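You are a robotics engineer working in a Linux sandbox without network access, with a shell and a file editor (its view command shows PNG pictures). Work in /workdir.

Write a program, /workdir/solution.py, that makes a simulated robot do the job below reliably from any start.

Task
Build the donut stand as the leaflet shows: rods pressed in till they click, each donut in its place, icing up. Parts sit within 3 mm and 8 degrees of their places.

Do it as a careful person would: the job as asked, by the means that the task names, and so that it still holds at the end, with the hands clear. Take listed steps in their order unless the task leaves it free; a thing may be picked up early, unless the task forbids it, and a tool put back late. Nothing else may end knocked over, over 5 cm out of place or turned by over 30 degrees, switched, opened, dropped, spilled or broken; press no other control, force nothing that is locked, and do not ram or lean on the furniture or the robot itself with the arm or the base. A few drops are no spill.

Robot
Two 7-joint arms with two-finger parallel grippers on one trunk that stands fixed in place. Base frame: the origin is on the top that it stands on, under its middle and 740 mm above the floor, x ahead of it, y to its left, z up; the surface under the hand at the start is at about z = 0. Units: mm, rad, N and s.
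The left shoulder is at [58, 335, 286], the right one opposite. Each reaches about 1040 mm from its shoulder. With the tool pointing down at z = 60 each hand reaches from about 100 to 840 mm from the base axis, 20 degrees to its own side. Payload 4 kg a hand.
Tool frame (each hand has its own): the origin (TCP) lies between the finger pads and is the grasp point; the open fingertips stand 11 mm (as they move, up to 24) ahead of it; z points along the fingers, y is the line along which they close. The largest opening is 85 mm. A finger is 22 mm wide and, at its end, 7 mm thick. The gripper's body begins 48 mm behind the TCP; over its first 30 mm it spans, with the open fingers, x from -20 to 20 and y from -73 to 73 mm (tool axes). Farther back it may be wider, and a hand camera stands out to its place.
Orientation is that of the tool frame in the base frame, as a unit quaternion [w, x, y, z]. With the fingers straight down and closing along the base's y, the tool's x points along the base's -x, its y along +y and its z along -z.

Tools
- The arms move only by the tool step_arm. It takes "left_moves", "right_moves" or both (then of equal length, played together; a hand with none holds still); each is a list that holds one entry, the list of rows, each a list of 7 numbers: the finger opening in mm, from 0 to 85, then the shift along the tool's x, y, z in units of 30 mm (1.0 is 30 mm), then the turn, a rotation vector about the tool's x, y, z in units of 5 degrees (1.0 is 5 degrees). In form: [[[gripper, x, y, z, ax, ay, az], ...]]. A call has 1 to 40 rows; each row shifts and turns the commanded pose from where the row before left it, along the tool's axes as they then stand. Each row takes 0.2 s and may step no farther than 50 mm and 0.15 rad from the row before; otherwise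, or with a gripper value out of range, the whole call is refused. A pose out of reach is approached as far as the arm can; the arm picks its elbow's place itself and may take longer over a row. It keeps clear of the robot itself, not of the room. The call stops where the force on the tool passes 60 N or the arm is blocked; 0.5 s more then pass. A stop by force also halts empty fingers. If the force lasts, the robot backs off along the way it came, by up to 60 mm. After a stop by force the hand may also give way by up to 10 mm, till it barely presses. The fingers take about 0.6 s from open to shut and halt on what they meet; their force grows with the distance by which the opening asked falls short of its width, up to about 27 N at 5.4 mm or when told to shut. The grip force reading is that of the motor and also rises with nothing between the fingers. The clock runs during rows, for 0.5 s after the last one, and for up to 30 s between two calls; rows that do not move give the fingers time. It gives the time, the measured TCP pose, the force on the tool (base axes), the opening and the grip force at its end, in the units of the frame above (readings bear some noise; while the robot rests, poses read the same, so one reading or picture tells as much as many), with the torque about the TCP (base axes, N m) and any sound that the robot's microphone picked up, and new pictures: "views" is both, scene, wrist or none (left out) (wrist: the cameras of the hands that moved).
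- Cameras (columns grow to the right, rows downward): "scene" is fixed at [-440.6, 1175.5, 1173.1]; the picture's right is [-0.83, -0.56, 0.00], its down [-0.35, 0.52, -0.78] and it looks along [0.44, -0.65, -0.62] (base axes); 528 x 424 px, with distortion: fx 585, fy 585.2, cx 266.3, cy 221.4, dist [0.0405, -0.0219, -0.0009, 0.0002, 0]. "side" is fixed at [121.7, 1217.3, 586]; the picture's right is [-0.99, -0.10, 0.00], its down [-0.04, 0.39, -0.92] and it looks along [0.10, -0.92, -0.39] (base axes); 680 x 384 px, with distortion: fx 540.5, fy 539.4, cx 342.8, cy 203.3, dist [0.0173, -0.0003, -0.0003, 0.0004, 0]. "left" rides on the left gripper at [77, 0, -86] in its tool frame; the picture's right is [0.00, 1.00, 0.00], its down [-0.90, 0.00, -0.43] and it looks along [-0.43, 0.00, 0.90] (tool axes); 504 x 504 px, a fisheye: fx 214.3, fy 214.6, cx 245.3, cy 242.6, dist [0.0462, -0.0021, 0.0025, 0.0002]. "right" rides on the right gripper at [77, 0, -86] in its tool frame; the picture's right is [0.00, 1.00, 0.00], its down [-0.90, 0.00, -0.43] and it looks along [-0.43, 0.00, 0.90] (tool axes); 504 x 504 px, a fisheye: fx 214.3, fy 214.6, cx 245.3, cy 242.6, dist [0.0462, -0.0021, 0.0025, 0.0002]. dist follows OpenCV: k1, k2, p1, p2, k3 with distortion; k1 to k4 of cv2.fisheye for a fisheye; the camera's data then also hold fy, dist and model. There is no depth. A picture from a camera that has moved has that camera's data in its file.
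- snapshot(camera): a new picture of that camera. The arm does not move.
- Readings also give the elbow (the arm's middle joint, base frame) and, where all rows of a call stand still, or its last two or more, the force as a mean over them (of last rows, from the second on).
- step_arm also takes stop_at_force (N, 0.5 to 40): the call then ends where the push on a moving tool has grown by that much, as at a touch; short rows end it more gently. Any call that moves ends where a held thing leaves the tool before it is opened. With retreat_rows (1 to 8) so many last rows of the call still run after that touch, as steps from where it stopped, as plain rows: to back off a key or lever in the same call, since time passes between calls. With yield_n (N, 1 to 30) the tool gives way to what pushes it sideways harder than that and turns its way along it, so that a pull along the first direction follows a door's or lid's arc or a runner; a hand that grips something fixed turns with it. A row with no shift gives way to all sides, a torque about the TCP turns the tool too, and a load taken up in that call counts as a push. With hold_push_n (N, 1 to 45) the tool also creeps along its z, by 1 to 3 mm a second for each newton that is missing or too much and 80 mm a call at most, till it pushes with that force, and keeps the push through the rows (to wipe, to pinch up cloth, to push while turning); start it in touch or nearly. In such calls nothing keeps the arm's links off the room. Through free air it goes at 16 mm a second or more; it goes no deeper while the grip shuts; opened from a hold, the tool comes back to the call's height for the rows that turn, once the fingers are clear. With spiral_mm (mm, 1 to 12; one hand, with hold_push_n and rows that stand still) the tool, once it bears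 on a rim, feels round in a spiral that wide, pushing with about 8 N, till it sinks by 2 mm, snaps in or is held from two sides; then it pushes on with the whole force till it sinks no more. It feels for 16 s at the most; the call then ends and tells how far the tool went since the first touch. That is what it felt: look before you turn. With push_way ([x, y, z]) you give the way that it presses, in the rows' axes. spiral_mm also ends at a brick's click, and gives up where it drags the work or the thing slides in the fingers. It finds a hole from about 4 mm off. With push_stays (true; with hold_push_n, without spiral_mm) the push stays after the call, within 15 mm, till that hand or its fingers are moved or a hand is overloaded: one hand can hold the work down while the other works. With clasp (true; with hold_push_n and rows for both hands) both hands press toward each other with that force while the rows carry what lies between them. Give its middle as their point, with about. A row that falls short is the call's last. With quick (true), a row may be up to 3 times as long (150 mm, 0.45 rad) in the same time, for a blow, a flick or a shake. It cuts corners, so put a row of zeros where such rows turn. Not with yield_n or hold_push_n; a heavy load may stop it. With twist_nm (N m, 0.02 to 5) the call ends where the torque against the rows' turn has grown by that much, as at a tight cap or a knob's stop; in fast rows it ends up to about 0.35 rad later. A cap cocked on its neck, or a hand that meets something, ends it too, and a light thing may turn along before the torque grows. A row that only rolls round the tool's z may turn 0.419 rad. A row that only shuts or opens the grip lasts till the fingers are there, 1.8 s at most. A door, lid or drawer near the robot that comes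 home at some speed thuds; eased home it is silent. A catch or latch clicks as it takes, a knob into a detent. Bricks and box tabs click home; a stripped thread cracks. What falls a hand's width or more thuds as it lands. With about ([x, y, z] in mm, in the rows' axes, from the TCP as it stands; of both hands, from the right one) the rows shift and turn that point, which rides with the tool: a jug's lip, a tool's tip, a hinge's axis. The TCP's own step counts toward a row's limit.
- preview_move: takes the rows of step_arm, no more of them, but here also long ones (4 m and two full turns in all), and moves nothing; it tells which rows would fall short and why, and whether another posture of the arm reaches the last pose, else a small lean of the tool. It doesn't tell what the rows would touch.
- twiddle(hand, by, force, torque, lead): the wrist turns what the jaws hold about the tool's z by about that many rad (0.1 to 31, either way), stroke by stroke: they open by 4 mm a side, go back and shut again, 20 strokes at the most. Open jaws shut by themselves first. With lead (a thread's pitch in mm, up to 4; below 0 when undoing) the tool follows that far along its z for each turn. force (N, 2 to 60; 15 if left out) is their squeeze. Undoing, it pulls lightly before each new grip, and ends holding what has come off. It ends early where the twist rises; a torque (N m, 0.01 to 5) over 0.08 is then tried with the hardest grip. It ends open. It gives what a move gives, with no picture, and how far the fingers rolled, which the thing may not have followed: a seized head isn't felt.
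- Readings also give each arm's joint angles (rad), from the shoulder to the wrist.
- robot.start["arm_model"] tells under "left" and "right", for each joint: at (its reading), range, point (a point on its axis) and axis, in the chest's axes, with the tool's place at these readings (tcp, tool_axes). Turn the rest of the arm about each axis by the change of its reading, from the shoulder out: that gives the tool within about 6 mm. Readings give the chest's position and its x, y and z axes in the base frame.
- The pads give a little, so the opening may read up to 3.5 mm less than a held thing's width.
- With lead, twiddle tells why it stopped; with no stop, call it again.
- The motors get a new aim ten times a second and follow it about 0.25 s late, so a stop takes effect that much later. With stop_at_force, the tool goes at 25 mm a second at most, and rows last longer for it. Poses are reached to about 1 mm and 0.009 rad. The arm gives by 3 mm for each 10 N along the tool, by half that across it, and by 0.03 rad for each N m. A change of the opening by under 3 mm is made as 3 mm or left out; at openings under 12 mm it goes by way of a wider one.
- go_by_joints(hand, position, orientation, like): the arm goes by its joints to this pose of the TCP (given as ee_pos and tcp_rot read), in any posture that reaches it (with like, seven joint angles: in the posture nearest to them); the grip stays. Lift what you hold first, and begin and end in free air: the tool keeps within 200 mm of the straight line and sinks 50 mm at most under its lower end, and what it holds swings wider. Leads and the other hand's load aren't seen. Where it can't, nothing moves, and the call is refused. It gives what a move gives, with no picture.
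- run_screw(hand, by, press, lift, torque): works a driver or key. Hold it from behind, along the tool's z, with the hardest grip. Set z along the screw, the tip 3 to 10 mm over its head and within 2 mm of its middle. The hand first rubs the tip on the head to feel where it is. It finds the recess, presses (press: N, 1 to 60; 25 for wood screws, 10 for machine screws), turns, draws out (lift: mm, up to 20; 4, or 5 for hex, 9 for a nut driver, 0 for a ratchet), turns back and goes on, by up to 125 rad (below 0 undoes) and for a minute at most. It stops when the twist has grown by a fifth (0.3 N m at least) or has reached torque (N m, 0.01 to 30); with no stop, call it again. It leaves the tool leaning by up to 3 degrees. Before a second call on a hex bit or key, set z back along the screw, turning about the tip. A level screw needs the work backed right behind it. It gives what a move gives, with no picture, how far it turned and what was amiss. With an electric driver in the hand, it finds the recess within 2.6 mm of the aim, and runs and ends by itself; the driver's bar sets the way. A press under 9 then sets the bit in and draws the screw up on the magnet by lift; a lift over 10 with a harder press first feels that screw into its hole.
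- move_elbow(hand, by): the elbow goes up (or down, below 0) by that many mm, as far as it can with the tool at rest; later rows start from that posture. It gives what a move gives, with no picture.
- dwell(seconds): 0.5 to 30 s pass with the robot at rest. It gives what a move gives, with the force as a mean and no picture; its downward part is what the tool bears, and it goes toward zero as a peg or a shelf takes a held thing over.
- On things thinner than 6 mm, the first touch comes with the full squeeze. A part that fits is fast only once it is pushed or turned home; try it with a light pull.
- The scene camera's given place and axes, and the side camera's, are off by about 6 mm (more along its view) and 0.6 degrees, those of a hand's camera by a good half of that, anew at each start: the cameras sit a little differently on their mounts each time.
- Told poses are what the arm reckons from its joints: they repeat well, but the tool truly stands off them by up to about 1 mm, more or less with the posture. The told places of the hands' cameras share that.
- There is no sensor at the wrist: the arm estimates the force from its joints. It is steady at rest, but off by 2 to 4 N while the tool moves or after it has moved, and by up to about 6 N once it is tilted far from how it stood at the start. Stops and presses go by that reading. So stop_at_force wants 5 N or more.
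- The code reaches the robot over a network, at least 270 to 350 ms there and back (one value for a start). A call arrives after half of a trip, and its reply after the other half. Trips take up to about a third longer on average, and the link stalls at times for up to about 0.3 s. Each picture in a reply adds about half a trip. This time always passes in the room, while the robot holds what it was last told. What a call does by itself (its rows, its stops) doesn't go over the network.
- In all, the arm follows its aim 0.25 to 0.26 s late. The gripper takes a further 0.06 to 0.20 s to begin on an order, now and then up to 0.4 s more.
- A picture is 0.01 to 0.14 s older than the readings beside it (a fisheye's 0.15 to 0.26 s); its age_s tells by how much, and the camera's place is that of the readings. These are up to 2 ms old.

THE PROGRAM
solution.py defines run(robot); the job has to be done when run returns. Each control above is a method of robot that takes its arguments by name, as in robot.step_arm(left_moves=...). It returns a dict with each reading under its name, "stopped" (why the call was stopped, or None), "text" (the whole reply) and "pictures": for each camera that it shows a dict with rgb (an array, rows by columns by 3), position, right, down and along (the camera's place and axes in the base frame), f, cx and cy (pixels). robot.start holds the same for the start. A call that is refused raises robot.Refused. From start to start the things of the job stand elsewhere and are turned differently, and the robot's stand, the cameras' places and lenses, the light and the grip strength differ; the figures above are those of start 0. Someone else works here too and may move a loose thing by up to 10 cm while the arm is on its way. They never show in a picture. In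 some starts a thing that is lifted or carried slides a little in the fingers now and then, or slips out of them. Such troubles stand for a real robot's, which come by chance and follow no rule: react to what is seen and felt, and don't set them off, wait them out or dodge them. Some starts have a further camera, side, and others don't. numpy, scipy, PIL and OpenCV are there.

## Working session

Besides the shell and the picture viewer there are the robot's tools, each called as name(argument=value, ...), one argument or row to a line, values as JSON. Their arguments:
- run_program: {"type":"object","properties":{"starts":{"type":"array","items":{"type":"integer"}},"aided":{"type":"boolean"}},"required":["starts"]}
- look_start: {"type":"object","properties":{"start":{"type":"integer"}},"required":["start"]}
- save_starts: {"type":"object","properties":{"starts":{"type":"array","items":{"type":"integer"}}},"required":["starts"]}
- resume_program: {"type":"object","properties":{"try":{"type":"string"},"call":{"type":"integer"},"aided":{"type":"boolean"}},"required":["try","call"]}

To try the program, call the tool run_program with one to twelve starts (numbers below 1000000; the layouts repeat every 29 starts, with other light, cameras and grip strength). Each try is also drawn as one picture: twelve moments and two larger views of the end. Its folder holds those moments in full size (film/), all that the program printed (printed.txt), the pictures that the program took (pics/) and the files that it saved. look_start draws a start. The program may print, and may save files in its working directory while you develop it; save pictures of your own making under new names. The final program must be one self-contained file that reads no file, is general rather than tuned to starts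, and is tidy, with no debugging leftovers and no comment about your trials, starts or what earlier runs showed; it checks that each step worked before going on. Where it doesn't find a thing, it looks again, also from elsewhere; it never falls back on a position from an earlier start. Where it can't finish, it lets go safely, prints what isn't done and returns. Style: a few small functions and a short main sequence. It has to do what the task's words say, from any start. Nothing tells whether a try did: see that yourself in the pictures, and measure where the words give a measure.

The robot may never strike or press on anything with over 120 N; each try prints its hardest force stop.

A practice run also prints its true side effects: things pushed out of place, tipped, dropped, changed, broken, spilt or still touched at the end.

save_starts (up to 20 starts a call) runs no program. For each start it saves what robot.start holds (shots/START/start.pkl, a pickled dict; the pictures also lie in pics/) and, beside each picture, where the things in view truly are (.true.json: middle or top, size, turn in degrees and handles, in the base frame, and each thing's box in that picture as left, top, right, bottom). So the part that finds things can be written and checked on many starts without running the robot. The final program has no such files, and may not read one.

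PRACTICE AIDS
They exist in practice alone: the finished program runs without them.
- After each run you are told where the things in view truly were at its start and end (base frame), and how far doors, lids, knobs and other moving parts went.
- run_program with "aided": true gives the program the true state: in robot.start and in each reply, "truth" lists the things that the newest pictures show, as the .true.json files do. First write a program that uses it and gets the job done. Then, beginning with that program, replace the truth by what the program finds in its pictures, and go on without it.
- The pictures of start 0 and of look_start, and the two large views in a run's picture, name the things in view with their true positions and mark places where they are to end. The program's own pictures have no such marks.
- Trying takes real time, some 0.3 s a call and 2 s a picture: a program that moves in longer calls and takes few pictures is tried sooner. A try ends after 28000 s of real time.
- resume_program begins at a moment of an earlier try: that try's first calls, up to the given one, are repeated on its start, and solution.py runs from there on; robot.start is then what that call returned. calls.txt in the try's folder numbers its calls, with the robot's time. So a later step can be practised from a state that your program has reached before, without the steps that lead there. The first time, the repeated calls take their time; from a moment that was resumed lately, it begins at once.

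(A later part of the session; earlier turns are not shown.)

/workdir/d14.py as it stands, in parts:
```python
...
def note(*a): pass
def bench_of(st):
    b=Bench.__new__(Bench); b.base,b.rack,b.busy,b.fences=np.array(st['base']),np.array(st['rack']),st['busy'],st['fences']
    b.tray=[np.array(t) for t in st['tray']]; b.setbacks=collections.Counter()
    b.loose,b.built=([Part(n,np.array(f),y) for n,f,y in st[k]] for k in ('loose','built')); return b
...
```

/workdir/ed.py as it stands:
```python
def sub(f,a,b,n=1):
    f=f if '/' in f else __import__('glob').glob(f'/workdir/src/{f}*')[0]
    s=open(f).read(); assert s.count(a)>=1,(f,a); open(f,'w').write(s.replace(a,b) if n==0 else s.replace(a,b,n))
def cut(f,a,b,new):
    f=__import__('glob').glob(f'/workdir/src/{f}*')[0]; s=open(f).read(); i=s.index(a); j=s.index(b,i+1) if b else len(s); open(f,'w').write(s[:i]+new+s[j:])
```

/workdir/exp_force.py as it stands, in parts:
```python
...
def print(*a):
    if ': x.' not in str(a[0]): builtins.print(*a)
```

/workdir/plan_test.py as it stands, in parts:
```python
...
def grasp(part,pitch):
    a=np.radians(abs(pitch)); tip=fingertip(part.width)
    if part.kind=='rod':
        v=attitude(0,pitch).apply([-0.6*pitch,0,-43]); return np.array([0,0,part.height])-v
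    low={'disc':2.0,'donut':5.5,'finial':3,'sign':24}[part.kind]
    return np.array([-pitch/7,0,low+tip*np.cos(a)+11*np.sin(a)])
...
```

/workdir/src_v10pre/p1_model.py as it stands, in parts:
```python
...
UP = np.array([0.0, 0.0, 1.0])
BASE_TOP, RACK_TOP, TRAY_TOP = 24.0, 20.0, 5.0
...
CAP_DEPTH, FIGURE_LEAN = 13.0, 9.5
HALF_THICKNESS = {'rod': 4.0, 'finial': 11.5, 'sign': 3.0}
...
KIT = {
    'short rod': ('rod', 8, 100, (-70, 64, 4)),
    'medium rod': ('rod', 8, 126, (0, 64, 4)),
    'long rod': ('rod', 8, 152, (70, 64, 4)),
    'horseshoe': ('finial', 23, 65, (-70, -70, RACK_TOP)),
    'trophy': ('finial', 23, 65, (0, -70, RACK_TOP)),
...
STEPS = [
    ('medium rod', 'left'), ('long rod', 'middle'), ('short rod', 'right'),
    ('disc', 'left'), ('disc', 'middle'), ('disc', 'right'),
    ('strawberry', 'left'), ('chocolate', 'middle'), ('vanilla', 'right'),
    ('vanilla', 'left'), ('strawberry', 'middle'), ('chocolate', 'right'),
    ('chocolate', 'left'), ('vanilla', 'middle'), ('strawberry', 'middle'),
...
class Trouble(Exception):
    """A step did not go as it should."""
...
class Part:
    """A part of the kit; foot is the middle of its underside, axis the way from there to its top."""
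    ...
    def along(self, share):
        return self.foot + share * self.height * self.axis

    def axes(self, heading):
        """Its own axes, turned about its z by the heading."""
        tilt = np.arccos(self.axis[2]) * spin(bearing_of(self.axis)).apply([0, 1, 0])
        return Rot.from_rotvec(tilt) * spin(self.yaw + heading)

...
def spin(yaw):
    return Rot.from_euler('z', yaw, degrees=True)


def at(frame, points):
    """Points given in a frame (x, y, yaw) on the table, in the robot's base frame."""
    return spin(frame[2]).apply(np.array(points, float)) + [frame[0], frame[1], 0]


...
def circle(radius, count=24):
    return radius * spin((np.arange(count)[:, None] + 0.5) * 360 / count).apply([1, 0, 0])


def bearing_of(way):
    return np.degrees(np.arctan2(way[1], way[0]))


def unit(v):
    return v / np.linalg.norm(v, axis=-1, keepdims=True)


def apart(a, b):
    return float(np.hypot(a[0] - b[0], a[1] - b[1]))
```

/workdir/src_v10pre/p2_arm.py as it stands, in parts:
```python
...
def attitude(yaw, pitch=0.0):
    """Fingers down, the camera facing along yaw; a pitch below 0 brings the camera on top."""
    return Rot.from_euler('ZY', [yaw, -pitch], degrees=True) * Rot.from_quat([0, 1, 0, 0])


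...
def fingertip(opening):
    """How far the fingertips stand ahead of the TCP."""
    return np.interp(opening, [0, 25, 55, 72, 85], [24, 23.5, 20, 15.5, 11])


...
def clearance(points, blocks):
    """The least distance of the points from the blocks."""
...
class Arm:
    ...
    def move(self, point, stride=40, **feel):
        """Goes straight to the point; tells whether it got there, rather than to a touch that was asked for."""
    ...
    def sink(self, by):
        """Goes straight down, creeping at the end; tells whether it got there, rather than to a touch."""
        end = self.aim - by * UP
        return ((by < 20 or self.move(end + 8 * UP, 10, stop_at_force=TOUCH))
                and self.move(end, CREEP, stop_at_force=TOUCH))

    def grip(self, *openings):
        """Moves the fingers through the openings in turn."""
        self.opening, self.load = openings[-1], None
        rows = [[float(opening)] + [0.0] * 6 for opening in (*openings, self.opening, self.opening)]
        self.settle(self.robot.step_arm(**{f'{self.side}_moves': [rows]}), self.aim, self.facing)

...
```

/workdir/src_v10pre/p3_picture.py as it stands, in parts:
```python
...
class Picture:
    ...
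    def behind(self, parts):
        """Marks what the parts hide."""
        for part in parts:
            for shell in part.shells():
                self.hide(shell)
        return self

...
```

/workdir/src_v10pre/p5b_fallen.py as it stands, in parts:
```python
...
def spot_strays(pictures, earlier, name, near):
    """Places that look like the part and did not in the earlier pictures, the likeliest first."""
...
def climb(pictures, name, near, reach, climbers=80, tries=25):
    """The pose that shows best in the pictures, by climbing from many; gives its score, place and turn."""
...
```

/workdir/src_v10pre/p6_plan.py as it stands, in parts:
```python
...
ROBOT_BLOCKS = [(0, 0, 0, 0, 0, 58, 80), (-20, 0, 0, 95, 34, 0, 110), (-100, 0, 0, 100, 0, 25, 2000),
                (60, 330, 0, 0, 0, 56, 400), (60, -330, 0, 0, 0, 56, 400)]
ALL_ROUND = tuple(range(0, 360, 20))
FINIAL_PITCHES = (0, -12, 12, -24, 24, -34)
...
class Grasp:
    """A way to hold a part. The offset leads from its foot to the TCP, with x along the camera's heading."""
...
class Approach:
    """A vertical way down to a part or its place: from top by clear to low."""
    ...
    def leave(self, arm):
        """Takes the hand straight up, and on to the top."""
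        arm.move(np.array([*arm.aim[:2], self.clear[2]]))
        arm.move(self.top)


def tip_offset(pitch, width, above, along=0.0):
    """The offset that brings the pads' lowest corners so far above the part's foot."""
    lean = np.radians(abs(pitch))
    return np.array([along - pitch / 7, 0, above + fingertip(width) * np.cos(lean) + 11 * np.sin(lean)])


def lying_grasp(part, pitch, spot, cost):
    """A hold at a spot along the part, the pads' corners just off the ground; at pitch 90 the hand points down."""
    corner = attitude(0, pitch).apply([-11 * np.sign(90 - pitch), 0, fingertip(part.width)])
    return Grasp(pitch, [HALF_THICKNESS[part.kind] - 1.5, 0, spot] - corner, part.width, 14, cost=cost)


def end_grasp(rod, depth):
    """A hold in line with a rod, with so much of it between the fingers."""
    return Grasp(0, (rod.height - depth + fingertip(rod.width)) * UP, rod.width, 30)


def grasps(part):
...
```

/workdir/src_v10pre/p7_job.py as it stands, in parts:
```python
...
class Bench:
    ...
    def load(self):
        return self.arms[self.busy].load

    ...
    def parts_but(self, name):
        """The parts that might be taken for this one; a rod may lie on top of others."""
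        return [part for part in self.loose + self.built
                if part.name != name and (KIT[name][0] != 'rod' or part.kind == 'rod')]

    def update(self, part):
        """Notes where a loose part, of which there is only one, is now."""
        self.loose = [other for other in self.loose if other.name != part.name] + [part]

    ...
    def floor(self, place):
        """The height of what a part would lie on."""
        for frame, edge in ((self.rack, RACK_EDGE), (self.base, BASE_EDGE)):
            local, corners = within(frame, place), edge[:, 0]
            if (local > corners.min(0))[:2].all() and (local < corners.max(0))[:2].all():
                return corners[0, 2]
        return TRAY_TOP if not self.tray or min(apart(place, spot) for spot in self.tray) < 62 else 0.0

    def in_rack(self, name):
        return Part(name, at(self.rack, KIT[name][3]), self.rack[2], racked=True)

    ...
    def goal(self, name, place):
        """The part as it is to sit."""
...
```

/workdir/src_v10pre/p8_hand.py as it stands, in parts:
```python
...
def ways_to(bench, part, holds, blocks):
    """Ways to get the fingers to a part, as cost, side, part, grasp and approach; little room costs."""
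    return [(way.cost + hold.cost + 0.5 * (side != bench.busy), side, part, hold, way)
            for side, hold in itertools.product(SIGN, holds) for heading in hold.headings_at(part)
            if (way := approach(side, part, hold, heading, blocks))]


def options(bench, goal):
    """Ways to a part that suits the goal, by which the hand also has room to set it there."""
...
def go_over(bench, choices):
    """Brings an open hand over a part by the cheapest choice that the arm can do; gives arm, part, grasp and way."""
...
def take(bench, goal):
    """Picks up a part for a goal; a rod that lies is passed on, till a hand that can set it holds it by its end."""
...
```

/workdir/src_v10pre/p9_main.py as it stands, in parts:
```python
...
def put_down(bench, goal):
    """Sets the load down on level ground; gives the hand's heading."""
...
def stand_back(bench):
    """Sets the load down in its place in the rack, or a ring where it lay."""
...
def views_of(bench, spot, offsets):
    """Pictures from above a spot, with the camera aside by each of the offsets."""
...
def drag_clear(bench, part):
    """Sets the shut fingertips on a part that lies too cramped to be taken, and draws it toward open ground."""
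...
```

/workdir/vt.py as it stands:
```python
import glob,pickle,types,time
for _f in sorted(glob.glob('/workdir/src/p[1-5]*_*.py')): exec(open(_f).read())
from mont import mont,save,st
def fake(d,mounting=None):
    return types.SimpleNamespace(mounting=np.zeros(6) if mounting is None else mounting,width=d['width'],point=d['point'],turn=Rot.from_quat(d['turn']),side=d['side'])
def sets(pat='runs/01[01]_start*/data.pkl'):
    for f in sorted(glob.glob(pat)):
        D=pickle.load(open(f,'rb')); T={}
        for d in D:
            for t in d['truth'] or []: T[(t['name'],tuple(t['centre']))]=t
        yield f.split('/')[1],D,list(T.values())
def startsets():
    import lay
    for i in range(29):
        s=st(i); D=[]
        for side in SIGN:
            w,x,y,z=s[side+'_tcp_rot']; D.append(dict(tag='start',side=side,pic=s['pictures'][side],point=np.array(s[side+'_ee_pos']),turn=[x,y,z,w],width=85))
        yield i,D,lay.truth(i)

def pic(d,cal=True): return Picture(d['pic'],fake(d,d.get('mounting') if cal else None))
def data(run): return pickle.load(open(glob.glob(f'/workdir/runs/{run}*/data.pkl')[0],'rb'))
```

```bash
cd /workdir && python3 - <<'E'
from ed import sub,cut
sub('p5b',"& (news > 0.3)","& (news > 0.2)")
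sub('p9',"bench.mishap)[:2]","bench.mishap)[:3]")
sub('p9',"np.linalg.norm(bench.mishap - part.along(0.5)) < 50","np.linalg.norm(bench.mishap - part.along(0.5)) < 80")
sub('p8',"""    grasp = end_grasp(load.part, depth)
    change_hands""","""    grasp = end_grasp(load.part, (touch - taker.point) @ out)
    change_hands""")
sub('p8',"""    while not arm.clicks and arm.force[2] < 50 and arm.point[2] + 48 > goal.height:
        arm.move(arm.aim - 3 * UP)
""","""    with contextlib.suppress(Trouble):
        while not arm.clicks and arm.force[2] < 50 and arm.point[2] + 48 > goal.height:
            arm.move(arm.aim - 3 * UP)
""")
sub('p1',"import collections\n","import collections\nimport contextlib\n")
E
for s in 119 120 121 122; do echo == $s; grep -v ' \. ' runs/053_start$s/log.txt | grep -v 'picture\| base \| rack \|stock' | awk '/STEP 15/{p=1} p' | grep -v 'TROUBLE x' | cut -c1-140 | head -${N:-75}; done > /tmp/o.txt; wc -l /tmp/o.txt; sed -n 1,76p /tmp/o.txt
```

```text
229 /tmp/o.txt
== 119
#634 t1165 STEP 15 rose right
#634 t1165 take rose right 0 23 0 0.60
#647 t1195 grip 22.80 37.80 [-0.36 -0.17 0.66]
#653 t1203 FORCED [256.60 -541.90 251.90]
#653 t1203 TROUBLE forced drop
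#674 t1254 stray rose 1.14 [260.08 -598.96 33.78] [-0.06 -0.98 -0.17] 175.67
#674 t1254 TRUE [([260.0, -619.0, 30.0], 174.0, 95)]
#674 t1254 take rose right 90 23 0 1.48
#687 t1294 grip 22.80 37.50 [0.20 -0.30 0.10]
#690 t1299 set 0 0.53
#712 t1355 stray rose 0.50 [321.94 35.67 18.16] [-0.28 0.88 -0.39] 14.65
#712 t1355 TRUE [([320.0, 55.0, 13.0], 5.0, 101)]
#712 t1355 take rose left 110 23 0 0.80
#725 t1393 grip 22.80 38.00 [-0.10 0.00 -0.50]
#728 t1398 set 0 0.36
#749 t1434 stray rose 1.24 [215.51 97.30 15.20] [1.00 0.03 -0.03] -88.46
#749 t1434 TRUE [([239.0, 57.0, 13.0], 0.0, 101)]
#749 t1434 TROUBLE it is not to be seen, or no hand has room at it
#770 t1492 stray rose 1.26 [214.09 97.85 13.04] [0.99 -0.08 0.10] -90.93
#770 t1492 TRUE [([239.0, 57.0, 13.0], 0.0, 101)]
#770 t1492 TROUBLE it is not to be seen, or no hand has room at it
#791 t1551 stray rose 1.26 [214.68 97.80 15.31] [1.00 -0.07 0.06] -91.57
#791 t1551 TRUE [([239.0, 57.0, 13.0], 0.0, 101)]
#791 t1551 TROUBLE it is not to be seen, or no hand has room at it
#812 t1613 stray rose 1.30 [256.79 97.54 14.00] [-1.00 -0.02 0.07] 89.97
#812 t1613 TRUE [([239.0, 57.0, 13.0], 0.0, 101)]
#812 t1613 TROUBLE it is not to be seen, or no hand has room at it
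#819 t1630 GAVE UP rose
#819 t1630 STEP 15 horseshoe left
#819 t1630 take horseshoe right 0 23 180 0.83
#832 t1657 grip 22.80 37.20 [0.18 -0.19 0.26]
#838 t1665 FORCED [216.50 -496.40 252.00]
#838 t1665 TROUBLE forced drop
#859 t1716 stray horseshoe 0.47 [209.85 -517.04 7.79] [0.10 0.09 0.99] -99.91
#859 t1716 TRUE [([212.0, -514.0, 32.0], -104.0, 0)]
#859 t1716 TROUBLE it is not to be seen, or no hand has room at it
#880 t1775 stray horseshoe 0.49 [209.34 -517.36 6.07] [0.12 0.09 0.99] -100.13
#880 t1775 TRUE [([212.0, -514.0, 32.0], -104.0, 0)]
#880 t1775 TROUBLE it is not to be seen, or no hand has room at it
#901 t1832 stray horseshoe 0.48 [209.67 -517.15 7.20] [0.13 0.09 0.99] -90.97
#901 t1832 TRUE [([212.0, -514.0, 32.0], -104.0, 0)]
#901 t1832 TROUBLE it is not to be seen, or no hand has room at it
#922 t1890 stray horseshoe 0.47 [209.30 -516.85 6.91] [0.12 0.07 0.99] -97.53
#922 t1890 TRUE [([212.0, -514.0, 32.0], -104.0, 0)]
#922 t1890 TROUBLE it is not to be seen, or no hand has room at it
#929 t1905 GAVE UP horseshoe
#929 t1905 STEP 15 trophy middle
#929 t1905 take trophy right 0 23 180 0.73
#941 t1927 grip 22.80 38.30 [0.49 -0.08 0.36]
#947 t1935 FORCED [209.90 -585.30 253.10]
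#947 t1935 TROUBLE forced drop
#968 t1984 stray trophy 1.21 [175.61 -620.35 32.70] [-0.57 -0.82 0.01] 145.51
#968 t1984 TRUE [([165.0, -638.0, 31.0], -31.0, 91)]
#968 t1984 take trophy right 0 0 80 0.80
#975 t2010 drag [-8.78 -44.14 0.00] [0.70 0.30 6.30] [0.42 -0.10 -1.60]
#990 t2034 stray trophy 1.17 [174.82 -623.22 33.89] [-0.58 -0.81 0.02] 144.38
#990 t2034 TRUE [([165.0, -640.0, 31.0], -31.0, 91)]
#990 t2034 take trophy right 0 0 100 0.77
#997 t2061 drag [-8.78 -44.14 0.00] [0.70 1.80 4.20] [1.91 0.06 -2.59]
#1012 t2090 stray trophy 1.23 [170.48 -643.11 33.45] [-0.50 -0.86 -0.08] -27.75
#1012 t2090 TRUE [([160.0, -661.0, 31.0], -31.0, 91)]
#1012 t2090 take trophy right 0 0 80 0.76
#1019 t2114 drag [-8.78 -44.14 0.00] [3.50 3.40 4.70] [0.34 -0.65 -2.24]
#1034 t2138 stray trophy 1.28 [169.37 -643.82 33.14] [-0.49 -0.87 -0.05] -28.12
#1034 t2138 TRUE [([160.0, -662.0, 31.0], -30.0, 91)]
#1034 t2138 take trophy right 0 0 100 0.76
#1041 t2164 drag [-8.78 -44.14 0.00] [1.30 2.80 5.60] [1.16 -0.24 -1.83]
#1056 t2190 stray trophy 1.02 [153.12 -669.18 33.30] [-0.34 -0.89 -0.30] -24.96
#1056 t2190 TRUE [([146.0, -687.0, 27.0], -24.0, 107)]
#1056 t2190 take trophy right 15 0 160 1.06
#1063 t2219 drag [8.78 -44.14 0.00] [3.80 1.80 4.70] [0.08 -0.74 -3.12]
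#1078 t2246 stray trophy 1.01 [152.22 -669.79 32.98] [-0.30 -0.91 -0.28] -19.87
#1078 t2246 TRUE [([146.0, -688.0, 26.0], -25.0, 109)]
#1078 t2246 TROUBLE it does not come free
#1099 t2307 stray trophy 1.03 [152.19 -670.23 33.87] [-0.37 -0.85 -0.37] -25.93
```

```bash
cd /workdir && for s in 119 120 121 122; do echo == $s; grep -v ' \. ' runs/053_start$s/log.txt | grep -v 'picture\| base \| rack \|stock' | awk '/STEP .* sign/{p=1} p' | grep -v 'TROUBLE x' | cut -c1-120 | head -34; done
```

```text
== 119
#1478 t3218 STEP 15 sign slot
#1478 t3218 TROUBLE it is not to be seen, or no hand has room at it
#1499 t3272 stray sign 0.30 [137.24 -633.12 37.58] [0.13 -0.02 -0.99] -89.68
#1499 t3272 TRUE []
#1499 t3272 take sign right 0 0 180 0.63
#1505 t3298 drag [-8.78 44.14 0.00] [1.40 1.70 6.10] [0.06 -0.38 3.62]
#1520 t3328 stray sign 0.36 [136.59 -633.08 39.00] [-0.04 -0.06 -1.00] 91.51
#1520 t3328 TRUE []
#1520 t3328 take sign right 125 72 0 2.09
#1529 t3360 TROUBLE the fingers met something
#1551 t3414 stray sign 0.30 [136.47 -632.04 36.73] [0.00 -0.01 -1.00] -89.70
#1551 t3414 TRUE []
#1551 t3414 take sign right 0 0 180 0.64
#1557 t3440 drag [-8.78 44.14 0.00] [1.90 0.90 7.10] [0.33 -0.36 4.27]
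#1572 t3471 stray sign 0.32 [136.02 -632.53 36.09] [-0.05 0.10 -0.99] -91.20
#1572 t3471 TRUE []
#1572 t3471 take sign right 0 0 180 0.64
#1578 t3496 drag [-8.78 44.14 0.00] [2.70 1.90 5.70] [-0.12 -0.17 5.01]
#1593 t3527 stray sign 0.38 [143.48 -633.32 35.38] [0.09 -0.03 -1.00] 90.50
#1593 t3527 TRUE []
#1593 t3527 take sign right 0 0 180 0.69
#1599 t3553 drag [-25.00 37.42 0.00] [2.00 1.20 7.70] [0.22 -0.48 5.32]
#1614 t3583 stray sign 0.37 [137.22 -631.73 35.63] [0.04 -0.03 -1.00] -89.69
#1614 t3583 TRUE []
#1614 t3583 take sign right 0 0 180 0.65
#1620 t3609 drag [-8.78 44.14 0.00] [2.10 1.20 7.40] [0.38 0.13 5.37]
#1635 t3639 stray sign 0.31 [136.56 -636.13 36.96] [-0.01 0.03 -1.00] -89.59
#1635 t3639 TRUE []
#1635 t3639 take sign right 0 0 0 0.63
#1641 t3660 drag [-8.78 44.14 0.00] [2.30 1.20 6.60] [0.24 -0.07 4.14]
#1656 t3686 stray sign 0.34 [136.70 -632.13 38.82] [-0.04 -0.06 -1.00] 91.04
#1656 t3686 TRUE []
#1656 t3686 TROUBLE it does not come free
#1677 t3746 stray sign 0.32 [138.02 -632.17 34.53] [0.13 -0.03 -0.99] 90.04
== 120
#1197 t2534 STEP 17 sign slot
#1197 t2534 take sign right 12 72 90 0.37
#1209 t2554 grip 70.00 36.40 [0.19 -0.73 0.55]
#1215 t2563 FORCED [254.60 -640.80 321.50]
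#1215 t2563 TROUBLE forced drop
#1236 t2619 stray sign 0.67 [221.16 -655.76 2.17] [-0.25 0.97 0.04] 14.51
#1236 t2619 TRUE []
#1236 t2619 take sign right 70 72 0 0.96
#1249 t2657 grip 70.00 37.40 [-0.68 0.15 0.60]
#1252 t2663 set 0 0.93
#1273 t2699 stray sign 0.83 [312.01 -880.82 24.39] [0.47 0.88 -0.05] 151.68
#1273 t2699 TRUE []
#1273 t2699 take sign right 45 72 0 1.17
#1286 t2730 grip 70.00 36.20 [0.09 0.89 -0.56]
#1289 t2734 set 240 1.11
#1298 t2759 take sign right 12 72 90 0.43
#1309 t2782 grip 70.00 36.80 [-0.06 -0.04 -0.15]
#1312 t2787 set 90 0.70
#1320 t2801 tried [0.00 0.00 0.00] [0.15 -0.58 2.40] 21.00 [-0.90 -0.10 2.20]
#1323 t2805 tried [0.00 0.00 0.00] [0.54 0.23 2.60] 21.00 [-1.40 -0.40 0.50]
#1326 t2810 tried [-1.30 0.00 0.00] [-0.82 -0.03 2.40] 21.00 [-1.10 -0.30 2.00]
#1329 t2814 tried [1.30 0.00 0.00] [0.39 0.39 2.60] 21.00 [-1.40 1.70 1.40]
#1332 t2820 tried [0.00 -1.30 0.00] [-0.60 -1.80 2.70] 21.00 [-1.20 0.20 0.40]
#1335 t2824 tried [0.00 1.30 0.00] [-0.45 1.32 2.40] 21.00 [-1.30 -0.40 1.00]
#1338 t2829 tried [-1.30 -1.30 0.00] [-0.87 -1.07 2.40] 21.00 [-2.20 -0.70 0.40]
#1341 t2834 tried [-1.30 1.30 0.00] [-1.85 0.97 2.30] 21.00 [-1.80 0.60 0.90]
#1344 t2838 tried [1.30 -1.30 0.00] [2.04 -1.07 1.60] 21.00 [-0.30 0.40 0.30]
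#1347 t2843 tried [1.30 1.30 0.00] [0.52 1.41 2.30] 21.00 [-1.10 0.10 0.20]
#1350 t2847 tried [-2.60 0.00 0.00] [-2.34 0.51 2.50] 21.00 [-1.60 0.70 0.70]
#1354 t2855 tried [2.60 0.00 0.00] [2.90 -0.60 -13.50] 21.00 [-1.80 1.00 -0.20]
#1360 t2863 take sign right 20 72 90 0.52
#1366 t2880 pinch 70.00 37.00 [-1.80 0.40 0.80]
== 121
#2357 t4900 STEP 13 sign slot
#2357 t4900 take sign right 12 72 90 0.50
#2369 t4920 grip 70.00 29.40 [0.29 0.14 0.05]
#2375 t4928 FORCED [155.90 -614.50 294.70]
#2375 t4928 TROUBLE forced drop
#2412 t5032 stray sign 0.41 [163.99 -579.41 60.52] [-0.03 -1.00 0.01] -170.00
#2412 t5032 TRUE []
#2412 t5032 take sign right 45 72 0 0.93
#2425 t5072 grip 6.00 28.20 [-0.21 -0.34 -0.08]
#2426 t5074 TROUBLE the fingers missed it
#2463 t5178 stray sign 0.32 [163.23 -577.90 55.42] [-0.01 -1.00 -0.02] -35.95
#2463 t5178 TRUE []
#2463 t5178 take sign right 0 0 60 0.62
#2469 t5202 drag [-44.14 8.78 0.00] [-0.70 0.10 7.70] [0.87 -0.20 31.28]
#2483 t5228 stray sign 0.59 [107.19 -562.91 15.06] [0.34 -0.94 0.03] 20.43
#2483 t5228 TRUE []
#2483 t5228 take sign right 45 72 0 1.93
#2496 t5260 grip 40.80 28.30 [4.60 0.30 8.90]
#2497 t5263 TROUBLE the fingers missed it
#2534 t5372 stray sign 0.46 [96.37 -565.21 12.38] [0.30 -0.94 0.17] 20.82
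#2534 t5372 TRUE []
#2534 t5372 take sign right 15 0 80 0.49
#2539 t5395 TROUBLE the right hand did not get to [  96. -567.   41.] (stopped in row 7 (right hand): the force on the t
#2576 t5496 stray sign 0.50 [96.49 -562.64 8.69] [0.40 -0.92 0.06] 24.38
#2576 t5496 TRUE []
#2576 t5496 take sign right 15 0 80 0.52
#2582 t5520 drag [-37.42 25.00 0.00] [-0.90 0.60 7.70] [0.58 0.15 4.89]
#2596 t5546 stray sign 0.52 [94.58 -557.10 7.80] [0.38 -0.90 0.19] 25.72
#2596 t5546 TRUE []
#2596 t5546 take sign right 45 72 0 1.66
#2609 t5579 grip 48.80 27.70 [4.38 0.46 8.87]
#2610 t5581 TROUBLE the fingers missed it
#2618 t5590 GAVE UP sign
== 122
#1056 t2162 STEP 17 sign slot
#1056 t2162 take sign right 26 6 0 1.29
#1069 t2192 grip 5.90 24.50 [-0.48 0.14 0.21]
#1075 t2202 FORCED [144.40 -33.80 328.00]
#1075 t2202 TROUBLE forced drop
#1096 t2253 stray sign -0.14 [167.65 -83.70 42.76] [-0.98 -0.05 -0.20] 22.57
#1096 t2253 TRUE []
#1109 t2287 stray sign 0.86 [71.16 129.88 1.68] [0.75 0.65 -0.07] 130.53
#1109 t2287 TRUE []
#1109 t2287 take sign right 45 72 0 2.80
#1123 t2331 grip 70.00 26.20 [0.80 1.20 2.30]
#1126 t2336 set 80 1.11
#1134 t2361 take sign right 12 72 90 0.43
#1145 t2381 grip 0.00 20.70 [0.18 -0.07 0.05]
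#1146 t2383 TROUBLE the fingers missed it
#1168 t2434 stray sign 0.56 [365.90 -209.41 23.64] [0.18 0.98 -0.01] -10.42
#1168 t2434 TRUE []
#1168 t2434 take sign right 0 0 260 0.59
#1175 t2459 drag [44.14 8.78 0.00] [-1.50 -3.40 8.00] [0.40 0.11 -0.84]
#1190 t2486 stray sign 0.44 [403.30 -202.83 24.92] [0.19 0.98 -0.01] -10.97
#1190 t2486 TRUE []
#1190 t2486 take sign right 0 0 0 1.05
#1197 t2517 drag [44.14 8.78 0.00] [0.90 -2.00 6.60] [0.50 0.13 -2.12]
#1212 t2550 stray sign 0.91 [414.00 -201.56 20.27] [0.15 0.98 -0.10] -11.50
#1212 t2550 TRUE []
#1212 t2550 take sign right -15 0 340 1.14
#1219 t2579 drag [44.14 8.78 0.00] [0.10 -1.30 5.40] [0.08 -0.61 -1.50]
#1234 t2609 stray sign 0.90 [421.23 -201.01 17.58] [0.12 0.99 -0.10] -9.08
#1234 t2609 TRUE []
#1234 t2609 take sign right 0 0 280 0.99
#1240 t2631 drag [44.14 8.78 0.00] [-2.10 -2.20 8.20] [-0.33 0.21 1.02]
#1255 t2657 stray sign 0.90 [421.63 -201.38 17.52] [0.09 0.99 -0.10] 172.67
#1255 t2657 TRUE []
#1255 t2657 take sign right 0 0 280 0.97
```

```bash
cd /workdir && awk '{n=substr($1,2)+0} n>=2534 && n<=2541' runs/053_start121/log.txt | cut -c1-420; cat d14.py; cat d13.py | head -40
```

```text
#2534 t5372  . step r 238.3 -645.6 289.4 F -0.7 0.4 0.0 w 84.80 0.10 -1.8 0.3 -1.0 1.7 0.2 1.3 -2.7 e692 
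#2534 t5372 stray sign 0.46 [96.37 -565.21 12.38] [0.30 -0.94 0.17] 20.82
#2534 t5372 TRUE []
#2534 t5372 take sign right 15 0 80 0.49
#2535 t5380  . step r 238.3 -645.6 289.4 F -0.8 0.4 -0.2 w 0.00 22.50 -1.8 0.3 -1.0 1.7 0.2 1.3 -2.7 e692 
#2536 t5390  . go_b r 96.2 -567.4 271.4 F 0.3 -0.9 0.0 w 0.00 22.30 -0.2 0.2 1.5 2.0 -0.2 1.4 0.1 e693 
#2537 t5390  . preview every row is in reach
#2538 t5392  . step r 95.4 -566.5 100.8 F -1.2 -0.4 -1.0 w 0.00 22.40 -0.7 0.6 1.1 2.3 -0.6 1.0 0.5 e629 
#2539 t5395  . step r 95.6 -567.0 42.5 F -0.9 -0.8 -0.3 w 0.00 0.00 -0.8 0.7 0.9 2.3 -0.8 0.8 0.7 e593 stops so far: 1, the hardest at 81 N | stopped in row 7 (right hand): the force on the tool passed its limit at 81 N (the readings are from after the stop)
#2539 t5395 TROUBLE the right hand did not get to [  96. -567.   41.] (stopped in row 7 (right hand): the force on the tool passed its limit at 81 N (the readings are from after the stop); the commanded pose is now the measured one)
#2540 t5397  . step r 95.9 -567.6 219.5 F -0.5 0.2 -1.5 w 0.00 0.00 -0.4 0.3 1.4 2.1 -0.3 1.3 0.2 e682 stops so far: 1, the hardest at 81 N
#2541 t5398  . step r 96.0 -567.4 290.1 F 0.8 -0.6 -1.3 w 0.00 0.00 -0.2 0.2 1.5 1.9 -0.2 1.5 0.0 e699 stops so far: 1, the hardest at 81 N
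# planner-only test: share of random lying poses for which a stand-up exists
import glob,pickle,types,sys,time
for _f in sorted(glob.glob('/workdir/src/p[1-9]*_*.py')): exec(open(_f).read())
def note(*a): pass
def bench_of(st):
    b=Bench.__new__(Bench); b.base,b.rack,b.busy,b.fences=np.array(st['base']),np.array(st['rack']),st['busy'],st['fences']
    b.tray=[np.array(t) for t in st['tray']]; b.setbacks=collections.Counter()
    b.loose,b.built=([Part(n,np.array(f),y) for n,f,y in st[k]] for k in ('loose','built')); return b
def goals(b,name):
    spots = [*at(b.rack, [[x, 15, RACK_TOP] for x in (-37, 37)]), *b.tray[::2]]; rest=(3 if name=='sign' else 11.5)*UP
    return [Part(name,s) for s in spots],[Part(name,s+rest,y,spin(y).apply([1,0,0])) for s in spots for y in (90,270)]
def cost(b,g): return min((c[0] for c in options(b,g)),default=np.inf)
if __name__=='__main__':
  rng=np.random.default_rng(int(sys.argv[1])); C=collections.Counter(); t=time.time()
  for f in sorted(glob.glob('runs/04[68]*/states.pkl'))[int(sys.argv[1])::2]:
    S=pickle.load(open(f,'rb'))
    for k,name in ((15,'rose'),(17,'trophy'),(18,'sign')):
        if k not in S: continue
        for _ in range(6):
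            b=bench_of(S[k][1]); s=rng.uniform(); p=b.in_rack(name).foot*(1-s)+s*b.goal(name,STEPS[k][1]).foot+rng.normal(0,45,3); y=rng.uniform(0,360); ax=spin(y).apply([1,0,0])
            p[2]=b.floor(p)+(3 if name=='sign' else 11.5); part=Part(name,p,y,ax)
            if len({b.floor(part.foot+part.axes(0).apply([0,y,z])) for y in (-part.width/2-4,part.width/2+4) for z in (0,part.height)})>1 or clearance(np.array([part.along(q) for q in (0,.5,1)]),[k for q in b.parts_but(name) for k in q.blocks()]+ROBOT_BLOCKS)<12: continue
            b.update(part); up,ly=goals(b,name)
            if any(cost(b,g)<np.inf for g in up): r='direct'
            else:
                g=min(ly,key=lambda g:cost(b,g))
                if cost(b,g)==np.inf: r='none'; print(f,name,p.round(),round(y))
                else:
                    b.update(g); r='two' if any(cost(b,g)<np.inf for g in up) else 'stuck'
            C[name=='sign',r]+=1
  print(C,time.time()-t)
from vt import *
import sys
import vt
vt.WI,vt.WC,vt.W0=map(float,sys.argv[1:4]) if len(sys.argv)>3 else (0,0,0)
if len(sys.argv)<4:
    exec(open('src_v8/p5b_fallen.py').read().replace("(sight[:, 1] < 0)","(sight[:, 1] < 0) - (turns.apply(UP)[:, 2] < -0.45)"))
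good=0; L=[]
for k,(tag,name,ds,T) in enumerate(pickle.load(open('/tmp/cases.pkl','rb'))):
    others=[Part(*q) for q in ds[0]['loose']+ds[0]['built'] if q[0]!=name]
    views=[pic(d).behind(others) for d in ds]
    s,p,R=climb(views,name,climb(views,name,np.array([T[0][0]+8,T[0][1]-8,20.]),16)[1],2); ax=R.apply(UP); c=p+21*ax
    tilt=np.degrees(np.arccos(ax[2])); dy=(bearing_of(R.apply([1,0,0]))-T[1]+180)%360-180
    if T[2]>40: dy=(dy+90)%180-90
    ok=np.linalg.norm((c-T[0])[:2])<7 and abs(tilt-T[2])<25 and abs(dy)<(12 if T[2]>40 else 25); good+=ok
    L.append((T[2],f"{'ok ' if ok else 'BAD'} {T[2]:4d} {tag} {name[:4]} {s:.2f} {(c-T[0]).round()} dtilt {tilt-T[2]:.0f} dyaw {dy:.0f}"))
print(sys.argv[1:],good,len(L)); print(*[l for _,l in sorted(L) if 'BAD' in l],sep='\n'); print('ok scores',[l.split()[4] for _,l in sorted(L) if 'BAD' not in l])
```

```bash
cd /workdir && python3 - <<'E'
from ed import sub,cut
# model
sub('p1','''    def blocks(self):
        """Upright''','''    def figure(self):
        """A standing finial, reckoned along its flat figure, which leans back."""
        axis = Rot.from_euler('xz', [-FIGURE_LEAN, self.yaw], degrees=True).apply(UP)
        return Part(self.name, self.foot + spin(self.yaw).apply([0, -6.7, 0]), self.yaw, axis)

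    def blocks(self):
        """Upright''')
# planner
sub('p6','''    cost: float = 0.0

    @property
    def opening(self):''','''    cost: float = 0.0
    twist: float = 0.0

    @property
    def turn(self):
        return attitude(0, self.pitch) * spin(self.twist)

    @property
    def opening(self):''')
sub('p6',"part.axes(heading) * attitude(0, self.pitch)","part.axes(heading) * self.turn")
sub('p6',"grasp.offset + attitude(0, grasp.pitch).apply(hull","grasp.offset + grasp.turn.apply(hull")
cut('p6','def lying_grasp','def end_grasp','''def lying_grasp(part, pitch, spot, cost):
    """A hold at a spot along the part, the pads' corners just off the ground; at pitch 90 the hand points down."""
    corner = attitude(0, pitch).apply([-11 * np.sign(90 - pitch), 0, fingertip(part.width)])
    headings = (90, 270) if part.kind == 'sign' else ALL_ROUND
    return Grasp(pitch, [HALF_THICKNESS[part.kind] - 1.5, 0, spot] - corner, part.width, 14, headings, cost)


def lying_grasps(part):
    """With the first two, the part can also be stood up."""
    if part.kind == 'rod':
        return [lying_grasp(part, p, spot, (90 - p) / 30 + abs(spot - part.height / 2) / 40)
                for p in (90, 75, 60, 45) for spot in range(50, part.height - 20, 13)]
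    if part.kind == 'finial':
        spots = (45, 18), (55, 18), (35, 18), (70, 18), (90, 11), (110, 4), (125, 4), (90, 20), (90, 2)
        return [lying_grasp(part, p, spot, k / 6) for k, (p, spot) in enumerate(spots)]
    spots = (40, 33), (35, 33), (90, 18), (65, 22), (115, 15)
    return [lying_grasp(part, p, spot, 0) for p, spot in spots] + [
        Grasp(90, np.array([1.5 - fingertip(part.height), aside, part.height / 2]), part.height, 14, (), twist=twist)
        for aside in (0, -20, 20) for twist in (90, 270)]


''')
cut('p6','''    if part.lying and part.kind == 'rod':
        return [lying_grasp(part, p, spot, (90''','''    if part.kind == 'rod':
        return [Grasp(p, part.height''','''    if part.lying:
        return lying_grasps(part)
''')
sub('p6','''    if part.kind == 'finial':
        return [Grasp(p, tip_offset(p, 23, 4)''','''    if part.kind == 'finial' and part.axis[2] < 1:
        return [Grasp(p, tip_offset(p, 3, 48), 3, 34, (0, 180), abs(p) / 50) for p in FINIAL_PITCHES]
    if part.kind == 'finial':
        return [Grasp(p, tip_offset(p, 23, 4)''')
sub('p6','''    return Approach(6 / (gap + 1) + 0.15 / (room + 0.1), heading, turn, top, clear, low) if gap > 1.5 else None''',
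'''    cost = 6 / (max(gap, 0) + 1) + 0.15 / (max(room, 0) + 0.1) + 8 * part.lying * abs(turn.apply([0, 1, 0])[2])
    return Approach(cost, heading, turn, top, clear, low) if gap > 1.5 else None''')
# hand
sub('p8','''    if part.lying:
        low = low if arm.sink(15) else arm.point + 1.2 * UP
        arm.move(low)''','''    if part.lying and not arm.sink(15):
        low = arm.point + 1.2 * UP
        arm.move(low)''')
sub('p8',"(turn * attitude(0, grasp.pitch).inv())","(turn * grasp.turn.inv())")
cut('p8','''    flat, pinches = part, grasps(part)''','''    if not arm.move(way.low, 10, stop_at_force=7):
        raise Trouble('the fingers met something')
    arm.grip(0)
    note('pinch\'''','''    flat = part.figure() if part.kind == 'finial' else part
    arm, _, pinch, way = go_over(bench, ways_to(bench, flat, grasps(flat), bench.blocks(part)))
''')
sub('p9',"load.inside + attitude(0, pitch).inv()","load.inside + load.grasp.turn.inv()")
cut('p9','def measure_stray','def drag_clear','''def as_it_lies(bench, name, middle, turn):
    """A part that is not upright, from its middle and its turn; a sign that is nearly level lies flat."""
    (kind, _, height, _), (across, normal, axis) = KIT[name], turn.as_matrix().T
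    yaw = bearing_of(axis)
    if kind == 'sign' and abs(normal[2]) > 0.98 and middle[2] < bench.floor(middle) + 6:
        axis = unit(axis * [1, 1, 0])
    elif kind == 'sign':
        yaw += np.degrees(np.arctan(across[2] / (across @ np.cross(UP, axis))))
    return Part(name, middle - (11 if kind == 'finial' else height / 2) * axis, yaw, axis)


def measure_stray(bench, name, spot):
    """The part as it lies about a spot, or a finial or the sign as it stands there; None if it is not there."""
    others, home, spot = bench.parts_but(name), bench.in_rack(name), np.array([*spot[:2], 20])
    views = [view.behind(others) for view in views_of(bench, spot, circle(90, 4))]
    score, middle, turn = climb(views, name, climb(views, name, spot, 16)[1], 2)
    rise, yaw, is_home = turn.apply(UP)[2], bearing_of(turn.apply([1, 0, 0])), apart(middle, home.foot) < 7
    note('stray', name, score, middle, turn.apply(UP), yaw)
    if score < 0.15 or (home.kind == 'rod' and abs(rise) > 0.75):
        return None
    if is_home and (abs(rise) > 0.75 if name == 'sign' else rise > 0.75 and np.cos(np.radians(yaw - home.yaw)) > 0.97):
        return home
    if rise < 0.75:
        return as_it_lies(bench, name, middle, turn)
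    return Part(name, np.array([*middle[:2], bench.floor(middle)]), yaw)


def find_stray(bench, pictures, goal):
    """Looks for a part that may have fallen, and works it free; a finial or the sign is also stood up."""
    now = [picture.behind(bench.parts_but(goal.name)) for picture in pictures]
    spots = spot_strays(now, bench.first_pictures, goal.name, bench.mishap)[:3]
    part = next(filter(None, (measure_stray(bench, goal.name, spot) for spot in spots)), None)
    for turn in range(5):
        if not part or part.racked:
            return part
        bench.update(part)
        is_stuck = part.lying and turn == 0 and np.linalg.norm(bench.mishap - part.along(0.5)) < 80
        if not is_stuck and (part.kind == 'rod' or not part.lying) and options(bench, goal):
            return part
        place = part.kind != 'rod' and not is_stuck and resting_place(bench, part)
        part = shift(bench, place) if place else drag_clear(bench, part)
        part = measure_stray(bench, goal.name, part.along(0.2 if part.kind == 'finial' else 0.5))
    raise Trouble('it does not come free')


def resting_place(bench, part):
    """Where a stray can be stood, or failing that laid handily; a finial that stands is to be taken by its figure."""
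    def laid(spot, yaw):
        axis = spin(yaw).apply([1, 0, 0])
        return Part(part.name, spot + HALF_THICKNESS[part.kind] * UP - part.height / 2 * axis, yaw, axis)

    def awkwardness(goal):
        return min((way[0] for way in ways_to(bench, goal, grasps(goal)[:2], bench.blocks(goal))), default=np.inf)

    spots = [*at(bench.rack, [[x, 45, RACK_TOP] for x in (-37, 37)]), *bench.tray[::2] * (part.kind == 'finial')]
    if part.kind == 'sign':
        stood = [bench.in_rack(part.name)] * (part.axis[2] in (0, 1))
    elif part.lying:
        stood = [Part(part.name, spot) for spot in spots]
    else:
        stood = [Part(part.name, spot, yaw).figure() for spot in spots for yaw in (bench.rack[2], bench.base[2])]
        bench.update(part.figure())
    if costs := [(choice[0], k) for k, goal in enumerate(stood) for choice in options(bench, goal)]:
        return stood[min(costs)[1]]
    handy = sorted((laid(spot, yaw) for spot in spots for yaw in range(0, 360, 45) if part.lying), key=awkwardness)
    return next((goal for goal in handy if options(bench, goal)), None)


def shift(bench, goal):
    """Takes a stray and sets it down as the goal, which it gives back."""
    take(bench, goal)
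    if goal.kind == 'finial' and not goal.lying:
        bench.load.grasp.slack = 34  # wide enough to let the figure out
    if goal.racked:
        stand_back(bench)
    else:
        put_down(bench, goal)
    return goal


''')
sub('p9','''    """Sets the load down on level ground; gives the hand's heading."""''','''    """Sets the load down on level ground."""''')
sub('p9','''    way.leave(load.arm)
    return way.heading
''','''    way.leave(load.arm)
''')
sub('p9','''    if not arm.sink(way.clear[2] - way.low[2] + 8):
        arm.move(arm.point - 2 * UP)''','''    if not (arm.sink(way.clear[2] - way.low[2] - 6) and arm.sink(14)):
        arm.move(arm.point - 2 * UP)''')
sub('p9','''        in_bush = kind == 'rod' and bench.setbacks[name] % 2 == 0
        bench.update(find_stray(bench, pictures, name) or (bench.goal(name, place) if in_bush else bench.in_rack(name)))''',
'''        goal, in_bush = bench.goal(name, place), kind == 'rod' and bench.setbacks[name] % 2 == 0
        bench.update(find_stray(bench, pictures, goal) or (goal if in_bush else bench.in_rack(name)))''')
sub('p9','''            put_down(bench, arm.load.part) if arm.load.part.lying else stand_back(bench)''','''            if arm.load.part.lying:
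                put_down(bench, arm.load.part)
            else:
                stand_back(bench)''')
E
grep -n "def grasps" -A22 src/p6_plan.py; ./build.sh - 0 0 && echo built
cat > d24.py <<'E'
# planner-only test: outcome of the stand-up chain for random lying poses
from d14 import *
rng=np.random.default_rng(int(sys.argv[1])); C=collections.Counter(); t=time.time()
for f in sorted(glob.glob('runs/04[68]*/states.pkl'))[int(sys.argv[1])::2]:
    S=pickle.load(open(f,'rb'))
    for k,name in ((15,'rose'),(17,'trophy'),(18,'sign')):
        if k not in S: continue
        for _ in range(6):
            b=bench_of(S[k][1]); goal=b.goal(name,STEPS[k][1]); s=rng.uniform(); p=b.in_rack(name).foot*(1-s)+s*goal.foot+rng.normal(0,45,3); y=rng.uniform(0,360); ax=spin(y).apply([1,0,0])
            p[2]=b.floor(p)+(3 if name=='sign' else 11.5); part=Part(name,p,y,ax*[1,1,0])
            if len({b.floor(part.foot+part.axes(0).apply([0,y,z])) for y in (-part.width/2-4,part.width/2+4) for z in (0,part.height)})>1 or clearance(np.array([part.along(q) for q in (0,.5,1)]),[k for q in b.parts_but(name) for k in q.blocks()]+ROBOT_BLOCKS)<12: continue
            chain=[]; t1=time.time()
            for _ in range(4):
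                b.update(part)
                if part.racked or not part.lying and options(b,goal): chain.append('ok'); break
                g=resting_place(b,part)
                if not g: chain.append('none'); print(f[5:17],name,p.round(),round(y),chain); break
                chain.append('laid' if g.lying else 'pinch' if g.axis[2]<1 else 'stood')
                part=g if g.lying or g.racked else Part(name,g.foot,rng.uniform(0,360) if g.axis[2]==1 else g.yaw)
            C[(name=='sign',*chain)]+=1
print(*sorted(C.items()),time.time()-t,sep='\n')
E
(python3 d24.py 0 > /tmp/a0 2>&1 & python3 d24.py 1 > /tmp/a1 2>&1; wait); cat /tmp/a0 /tmp/a1
```

```text
90:def grasps(part):
91-    if part.lying:
92-        return lying_grasps(part)
93-    if part.kind == 'rod':
94-        return [Grasp(p, part.height * UP - attitude(0, p).apply([-0.6 * p, 0, -43]), 8, 30, cost=abs(p) / 20)
95-                for p in (0, -10, 10, -20, 20)]
96-    if part.kind == 'finial' and part.axis[2] < 1:
97-        return [Grasp(p, tip_offset(p, 3, 48), 3, 34, (0, 180), abs(p) / 50) for p in FINIAL_PITCHES]
98-    if part.kind == 'finial':
99-        return [Grasp(p, tip_offset(p, 23, 4), 23, 14, (askew, 180 + askew), abs(p) / 50 + abs(askew) / 60)
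100-                for p in FINIAL_PITCHES for askew in (0, -12, 12, -22, 22)]
101-    if part.kind == 'sign':
102-        faces = [Grasp(p, tip_offset(p, 6, 25, -np.sign(p) * end), 6, 10, (0, 180))
103-                 for p, end in ((14, 29), (20, 29), (20, 22), (26, 22), (32, 15), (35, 18)) for p in (p, -p)]
104-        return faces + [Grasp(p, tip_offset(p, 72, 26), 72, 13, (90, 270)) for p in (12, 20, 30, 36, -30, -38)]
105-    costs = {-48: 0, -42: 0.2} if part.name == 'dough' else {-36: 0, -28: 0.1, 0: 0.2, -15: 0.3}
106-    return [Grasp(p, tip_offset(p, part.width, 2 if part.kind == 'disc' else 3), part.width, 13, cost=cost)
107-            for p, cost in costs.items()]
108-
109-
110-def gap_at(point, turn, opening, blocks, free_to=0.0):
111-    """How far the hand stays from the blocks and from the leaflet that leans at the back, behind free_to."""
112-    points = point + turn.apply(hull(opening))
built
046_start104 rose [ 225. -369.   32.] 26 ['none']
046_start104 trophy [309. -84.  12.] 33 ['none']
046_start26/ trophy [ 285. -276.   32.] 220 ['none']
046_start26/ sign [ 147. -272.    3.] 357 ['none']
((False, 'laid', 'stood', 'ok'), 6)
((False, 'none'), 3)
((False, 'stood', 'ok'), 5)
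((True, 'laid', 'stood', 'ok'), 4)
((True, 'none'), 1)
((True, 'stood', 'ok'), 4)
80.39008903503418
046_start101 trophy [ 227. -129.   12.] 184 ['none']
046_start23/ trophy [ 245. -221.   32.] 290 ['none']
046_start8/s rose [350. -58.  12.] 341 ['none']
((False, 'laid', 'stood', 'ok'), 7)
((False, 'none'), 3)
((False, 'stood', 'ok'), 7)
((True, 'laid', 'laid', 'laid', 'laid'), 1)
((True, 'laid', 'stood', 'ok'), 3)
95.23234868049622
```

```bash
cd /workdir && cat lay.py | head -30; sed -n 1,30p plan_test.py; python3 - <<'E'
import glob,pickle
L={}
for f in sorted(glob.glob('runs/0*/states.pkl')):
    try: S=pickle.load(open(f,'rb'))
    except Exception: continue
    k=int(f.split('start')[1].split('/')[0])%29
    if 18 in S and 'tray' in S[18][1]: L[k]=f
print(len(L),sorted(L))
E
```

```text
import json,glob,numpy as np
def truth(i):
    out={}
    for f in glob.glob(f'/workdir/shots/{i}/pics/*.true.json'):
        t=json.load(open(f))
        for x in t['things']:
            out[(x['name'],tuple(x['centre']))]=x
    return list(out.values())
def layout(i):
    T=truth(i); L={}
    g=lambda n:[x for x in T if n in x['name']]
    b=g('marble')
    L['base']=(*b[0]['centre'][:2],b[0]['yaw']) if b else None
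    fin=g('finial'); d=g('oak disc')
    L['discs']=[x['centre'] for x in d]; L['fin']={x['name'].split()[0]:(*x['centre'][:2],x['yaw']) for x in fin}
    L['donuts']=[(x['name'].split()[0],*x['centre'][:2]) for x in g('donut')]
    return L
if __name__=='__main__':
    import pickle
    for i in range(29):
        L=layout(i); D=np.array([d[1:] for d in L['donuts']])
        s=pickle.load(open(f'shots/{i}/start.pkl','rb'))
        f=L['fin']
        print(i,'base',L['base'],'rack',np.mean(L['discs'],0)[:2].round() if L['discs'] else None,len(L['discs']),[v[2] for v in f.values()],'tray',D.mean(0).round(),len(D),D.min(0),D.max(0),list(s['pictures']),np.round(s['chest position'],0) if 'chest position' in s else '', np.round(s['left_ee_pos']),np.round(s['right_ee_pos']))
exec(open('src/p1_model.py').read()); exec(open('src/p2_arm.py').read())
from lay import layout
import sys,time,os
SW=eval(os.environ.get('SW','(0,)'))
PITCH={'rod':(0,-10,10,-20,20),'disc':(-36,-28,0,-15),'donut':(-36,-28,0,-15),'finial':(0,-12,12,-24,24,-36),'sign':(15,8,25,35,-38,-46)}
OPEN={'rod':26,'disc':68,'donut':66,'finial':38,'sign':85}
def grasp(part,pitch):
    a=np.radians(abs(pitch)); tip=fingertip(part.width)
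    if part.kind=='rod':
        v=attitude(0,pitch).apply([-0.6*pitch,0,-43]); return np.array([0,0,part.height])-v
    low={'disc':2.0,'donut':5.5,'finial':3,'sign':24}[part.kind]
    return np.array([-pitch/7,0,low+tip*np.cos(a)+11*np.sin(a)])
def rate(side,foot,off,yaw,pitch,H,blocks,top):
    R=attitude(yaw,pitch); p=foot+spin(yaw).apply(off)
    room=max(min(posture(side,np.array([p[0],p[1],z]),R,sw)[1] for z in (p[2],top)) for sw in SW)
    if room<0: return None
    P=p+R.apply(H)
    gap=min(clearance(P,blocks),((435+0.6*P[:,2]-P[:,0])*.85)[P[:,2]<275].min())
    if gap<2: return None
    return 1/(gap+1)*6+0.15/(room+0.1),gap,room
for i in (map(int,sys.argv[1:]) if sys.argv[1:] else range(29)):
    L=layout(i); base=L['base']; rack=(*np.mean(L['discs'],0)[:2],list(L['fin'].values())[0][2])
    parts=[Part(n,at(rack,k[3]),rack[2]) for n,k in KIT.items() if k[3]]+[Part('disc',np.array([*d[:2],20.])) for d in L['discs']]+[Part(d[0],np.array([*d[1:],5.])) for d in L['donuts']]
    ymax=max(d[2] for d in L['donuts']); ymin=at(rack,[[104,87,0],[104,-140,0]])[:,1].min()
    fixed=[(0,0,0,0,0,75,2000),(60,330,0,0,0,70,400),(60,-330,0,0,0,70,400),(300,ymax+295,0,500,200,0,100),(300,ymin-230,0,500,200,0,70)]
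    placed=[]; level={k:24. for k in BUSHES}; rodtop={}; out=[]; t0=time.time()
    for name,where in STEPS:
        best=None; kind=KIT[name][0]; H=hull(OPEN[kind]); Hp=hull(min(85,KIT[name][1]+10))
        xy=BUSHES.get(where,SLOT); z={'rod':8,'sign':6}.get(kind) or level[where]
        goal=at(base,[*xy,z]); top=310 if kind=='rod' else 260
24 [0, 1, 2, 4, 5, 8, 9, 10, 11, 12, 13, 14, 15, 16, 17, 18, 19, 20, 21, 23, 24, 25, 26, 27]
```

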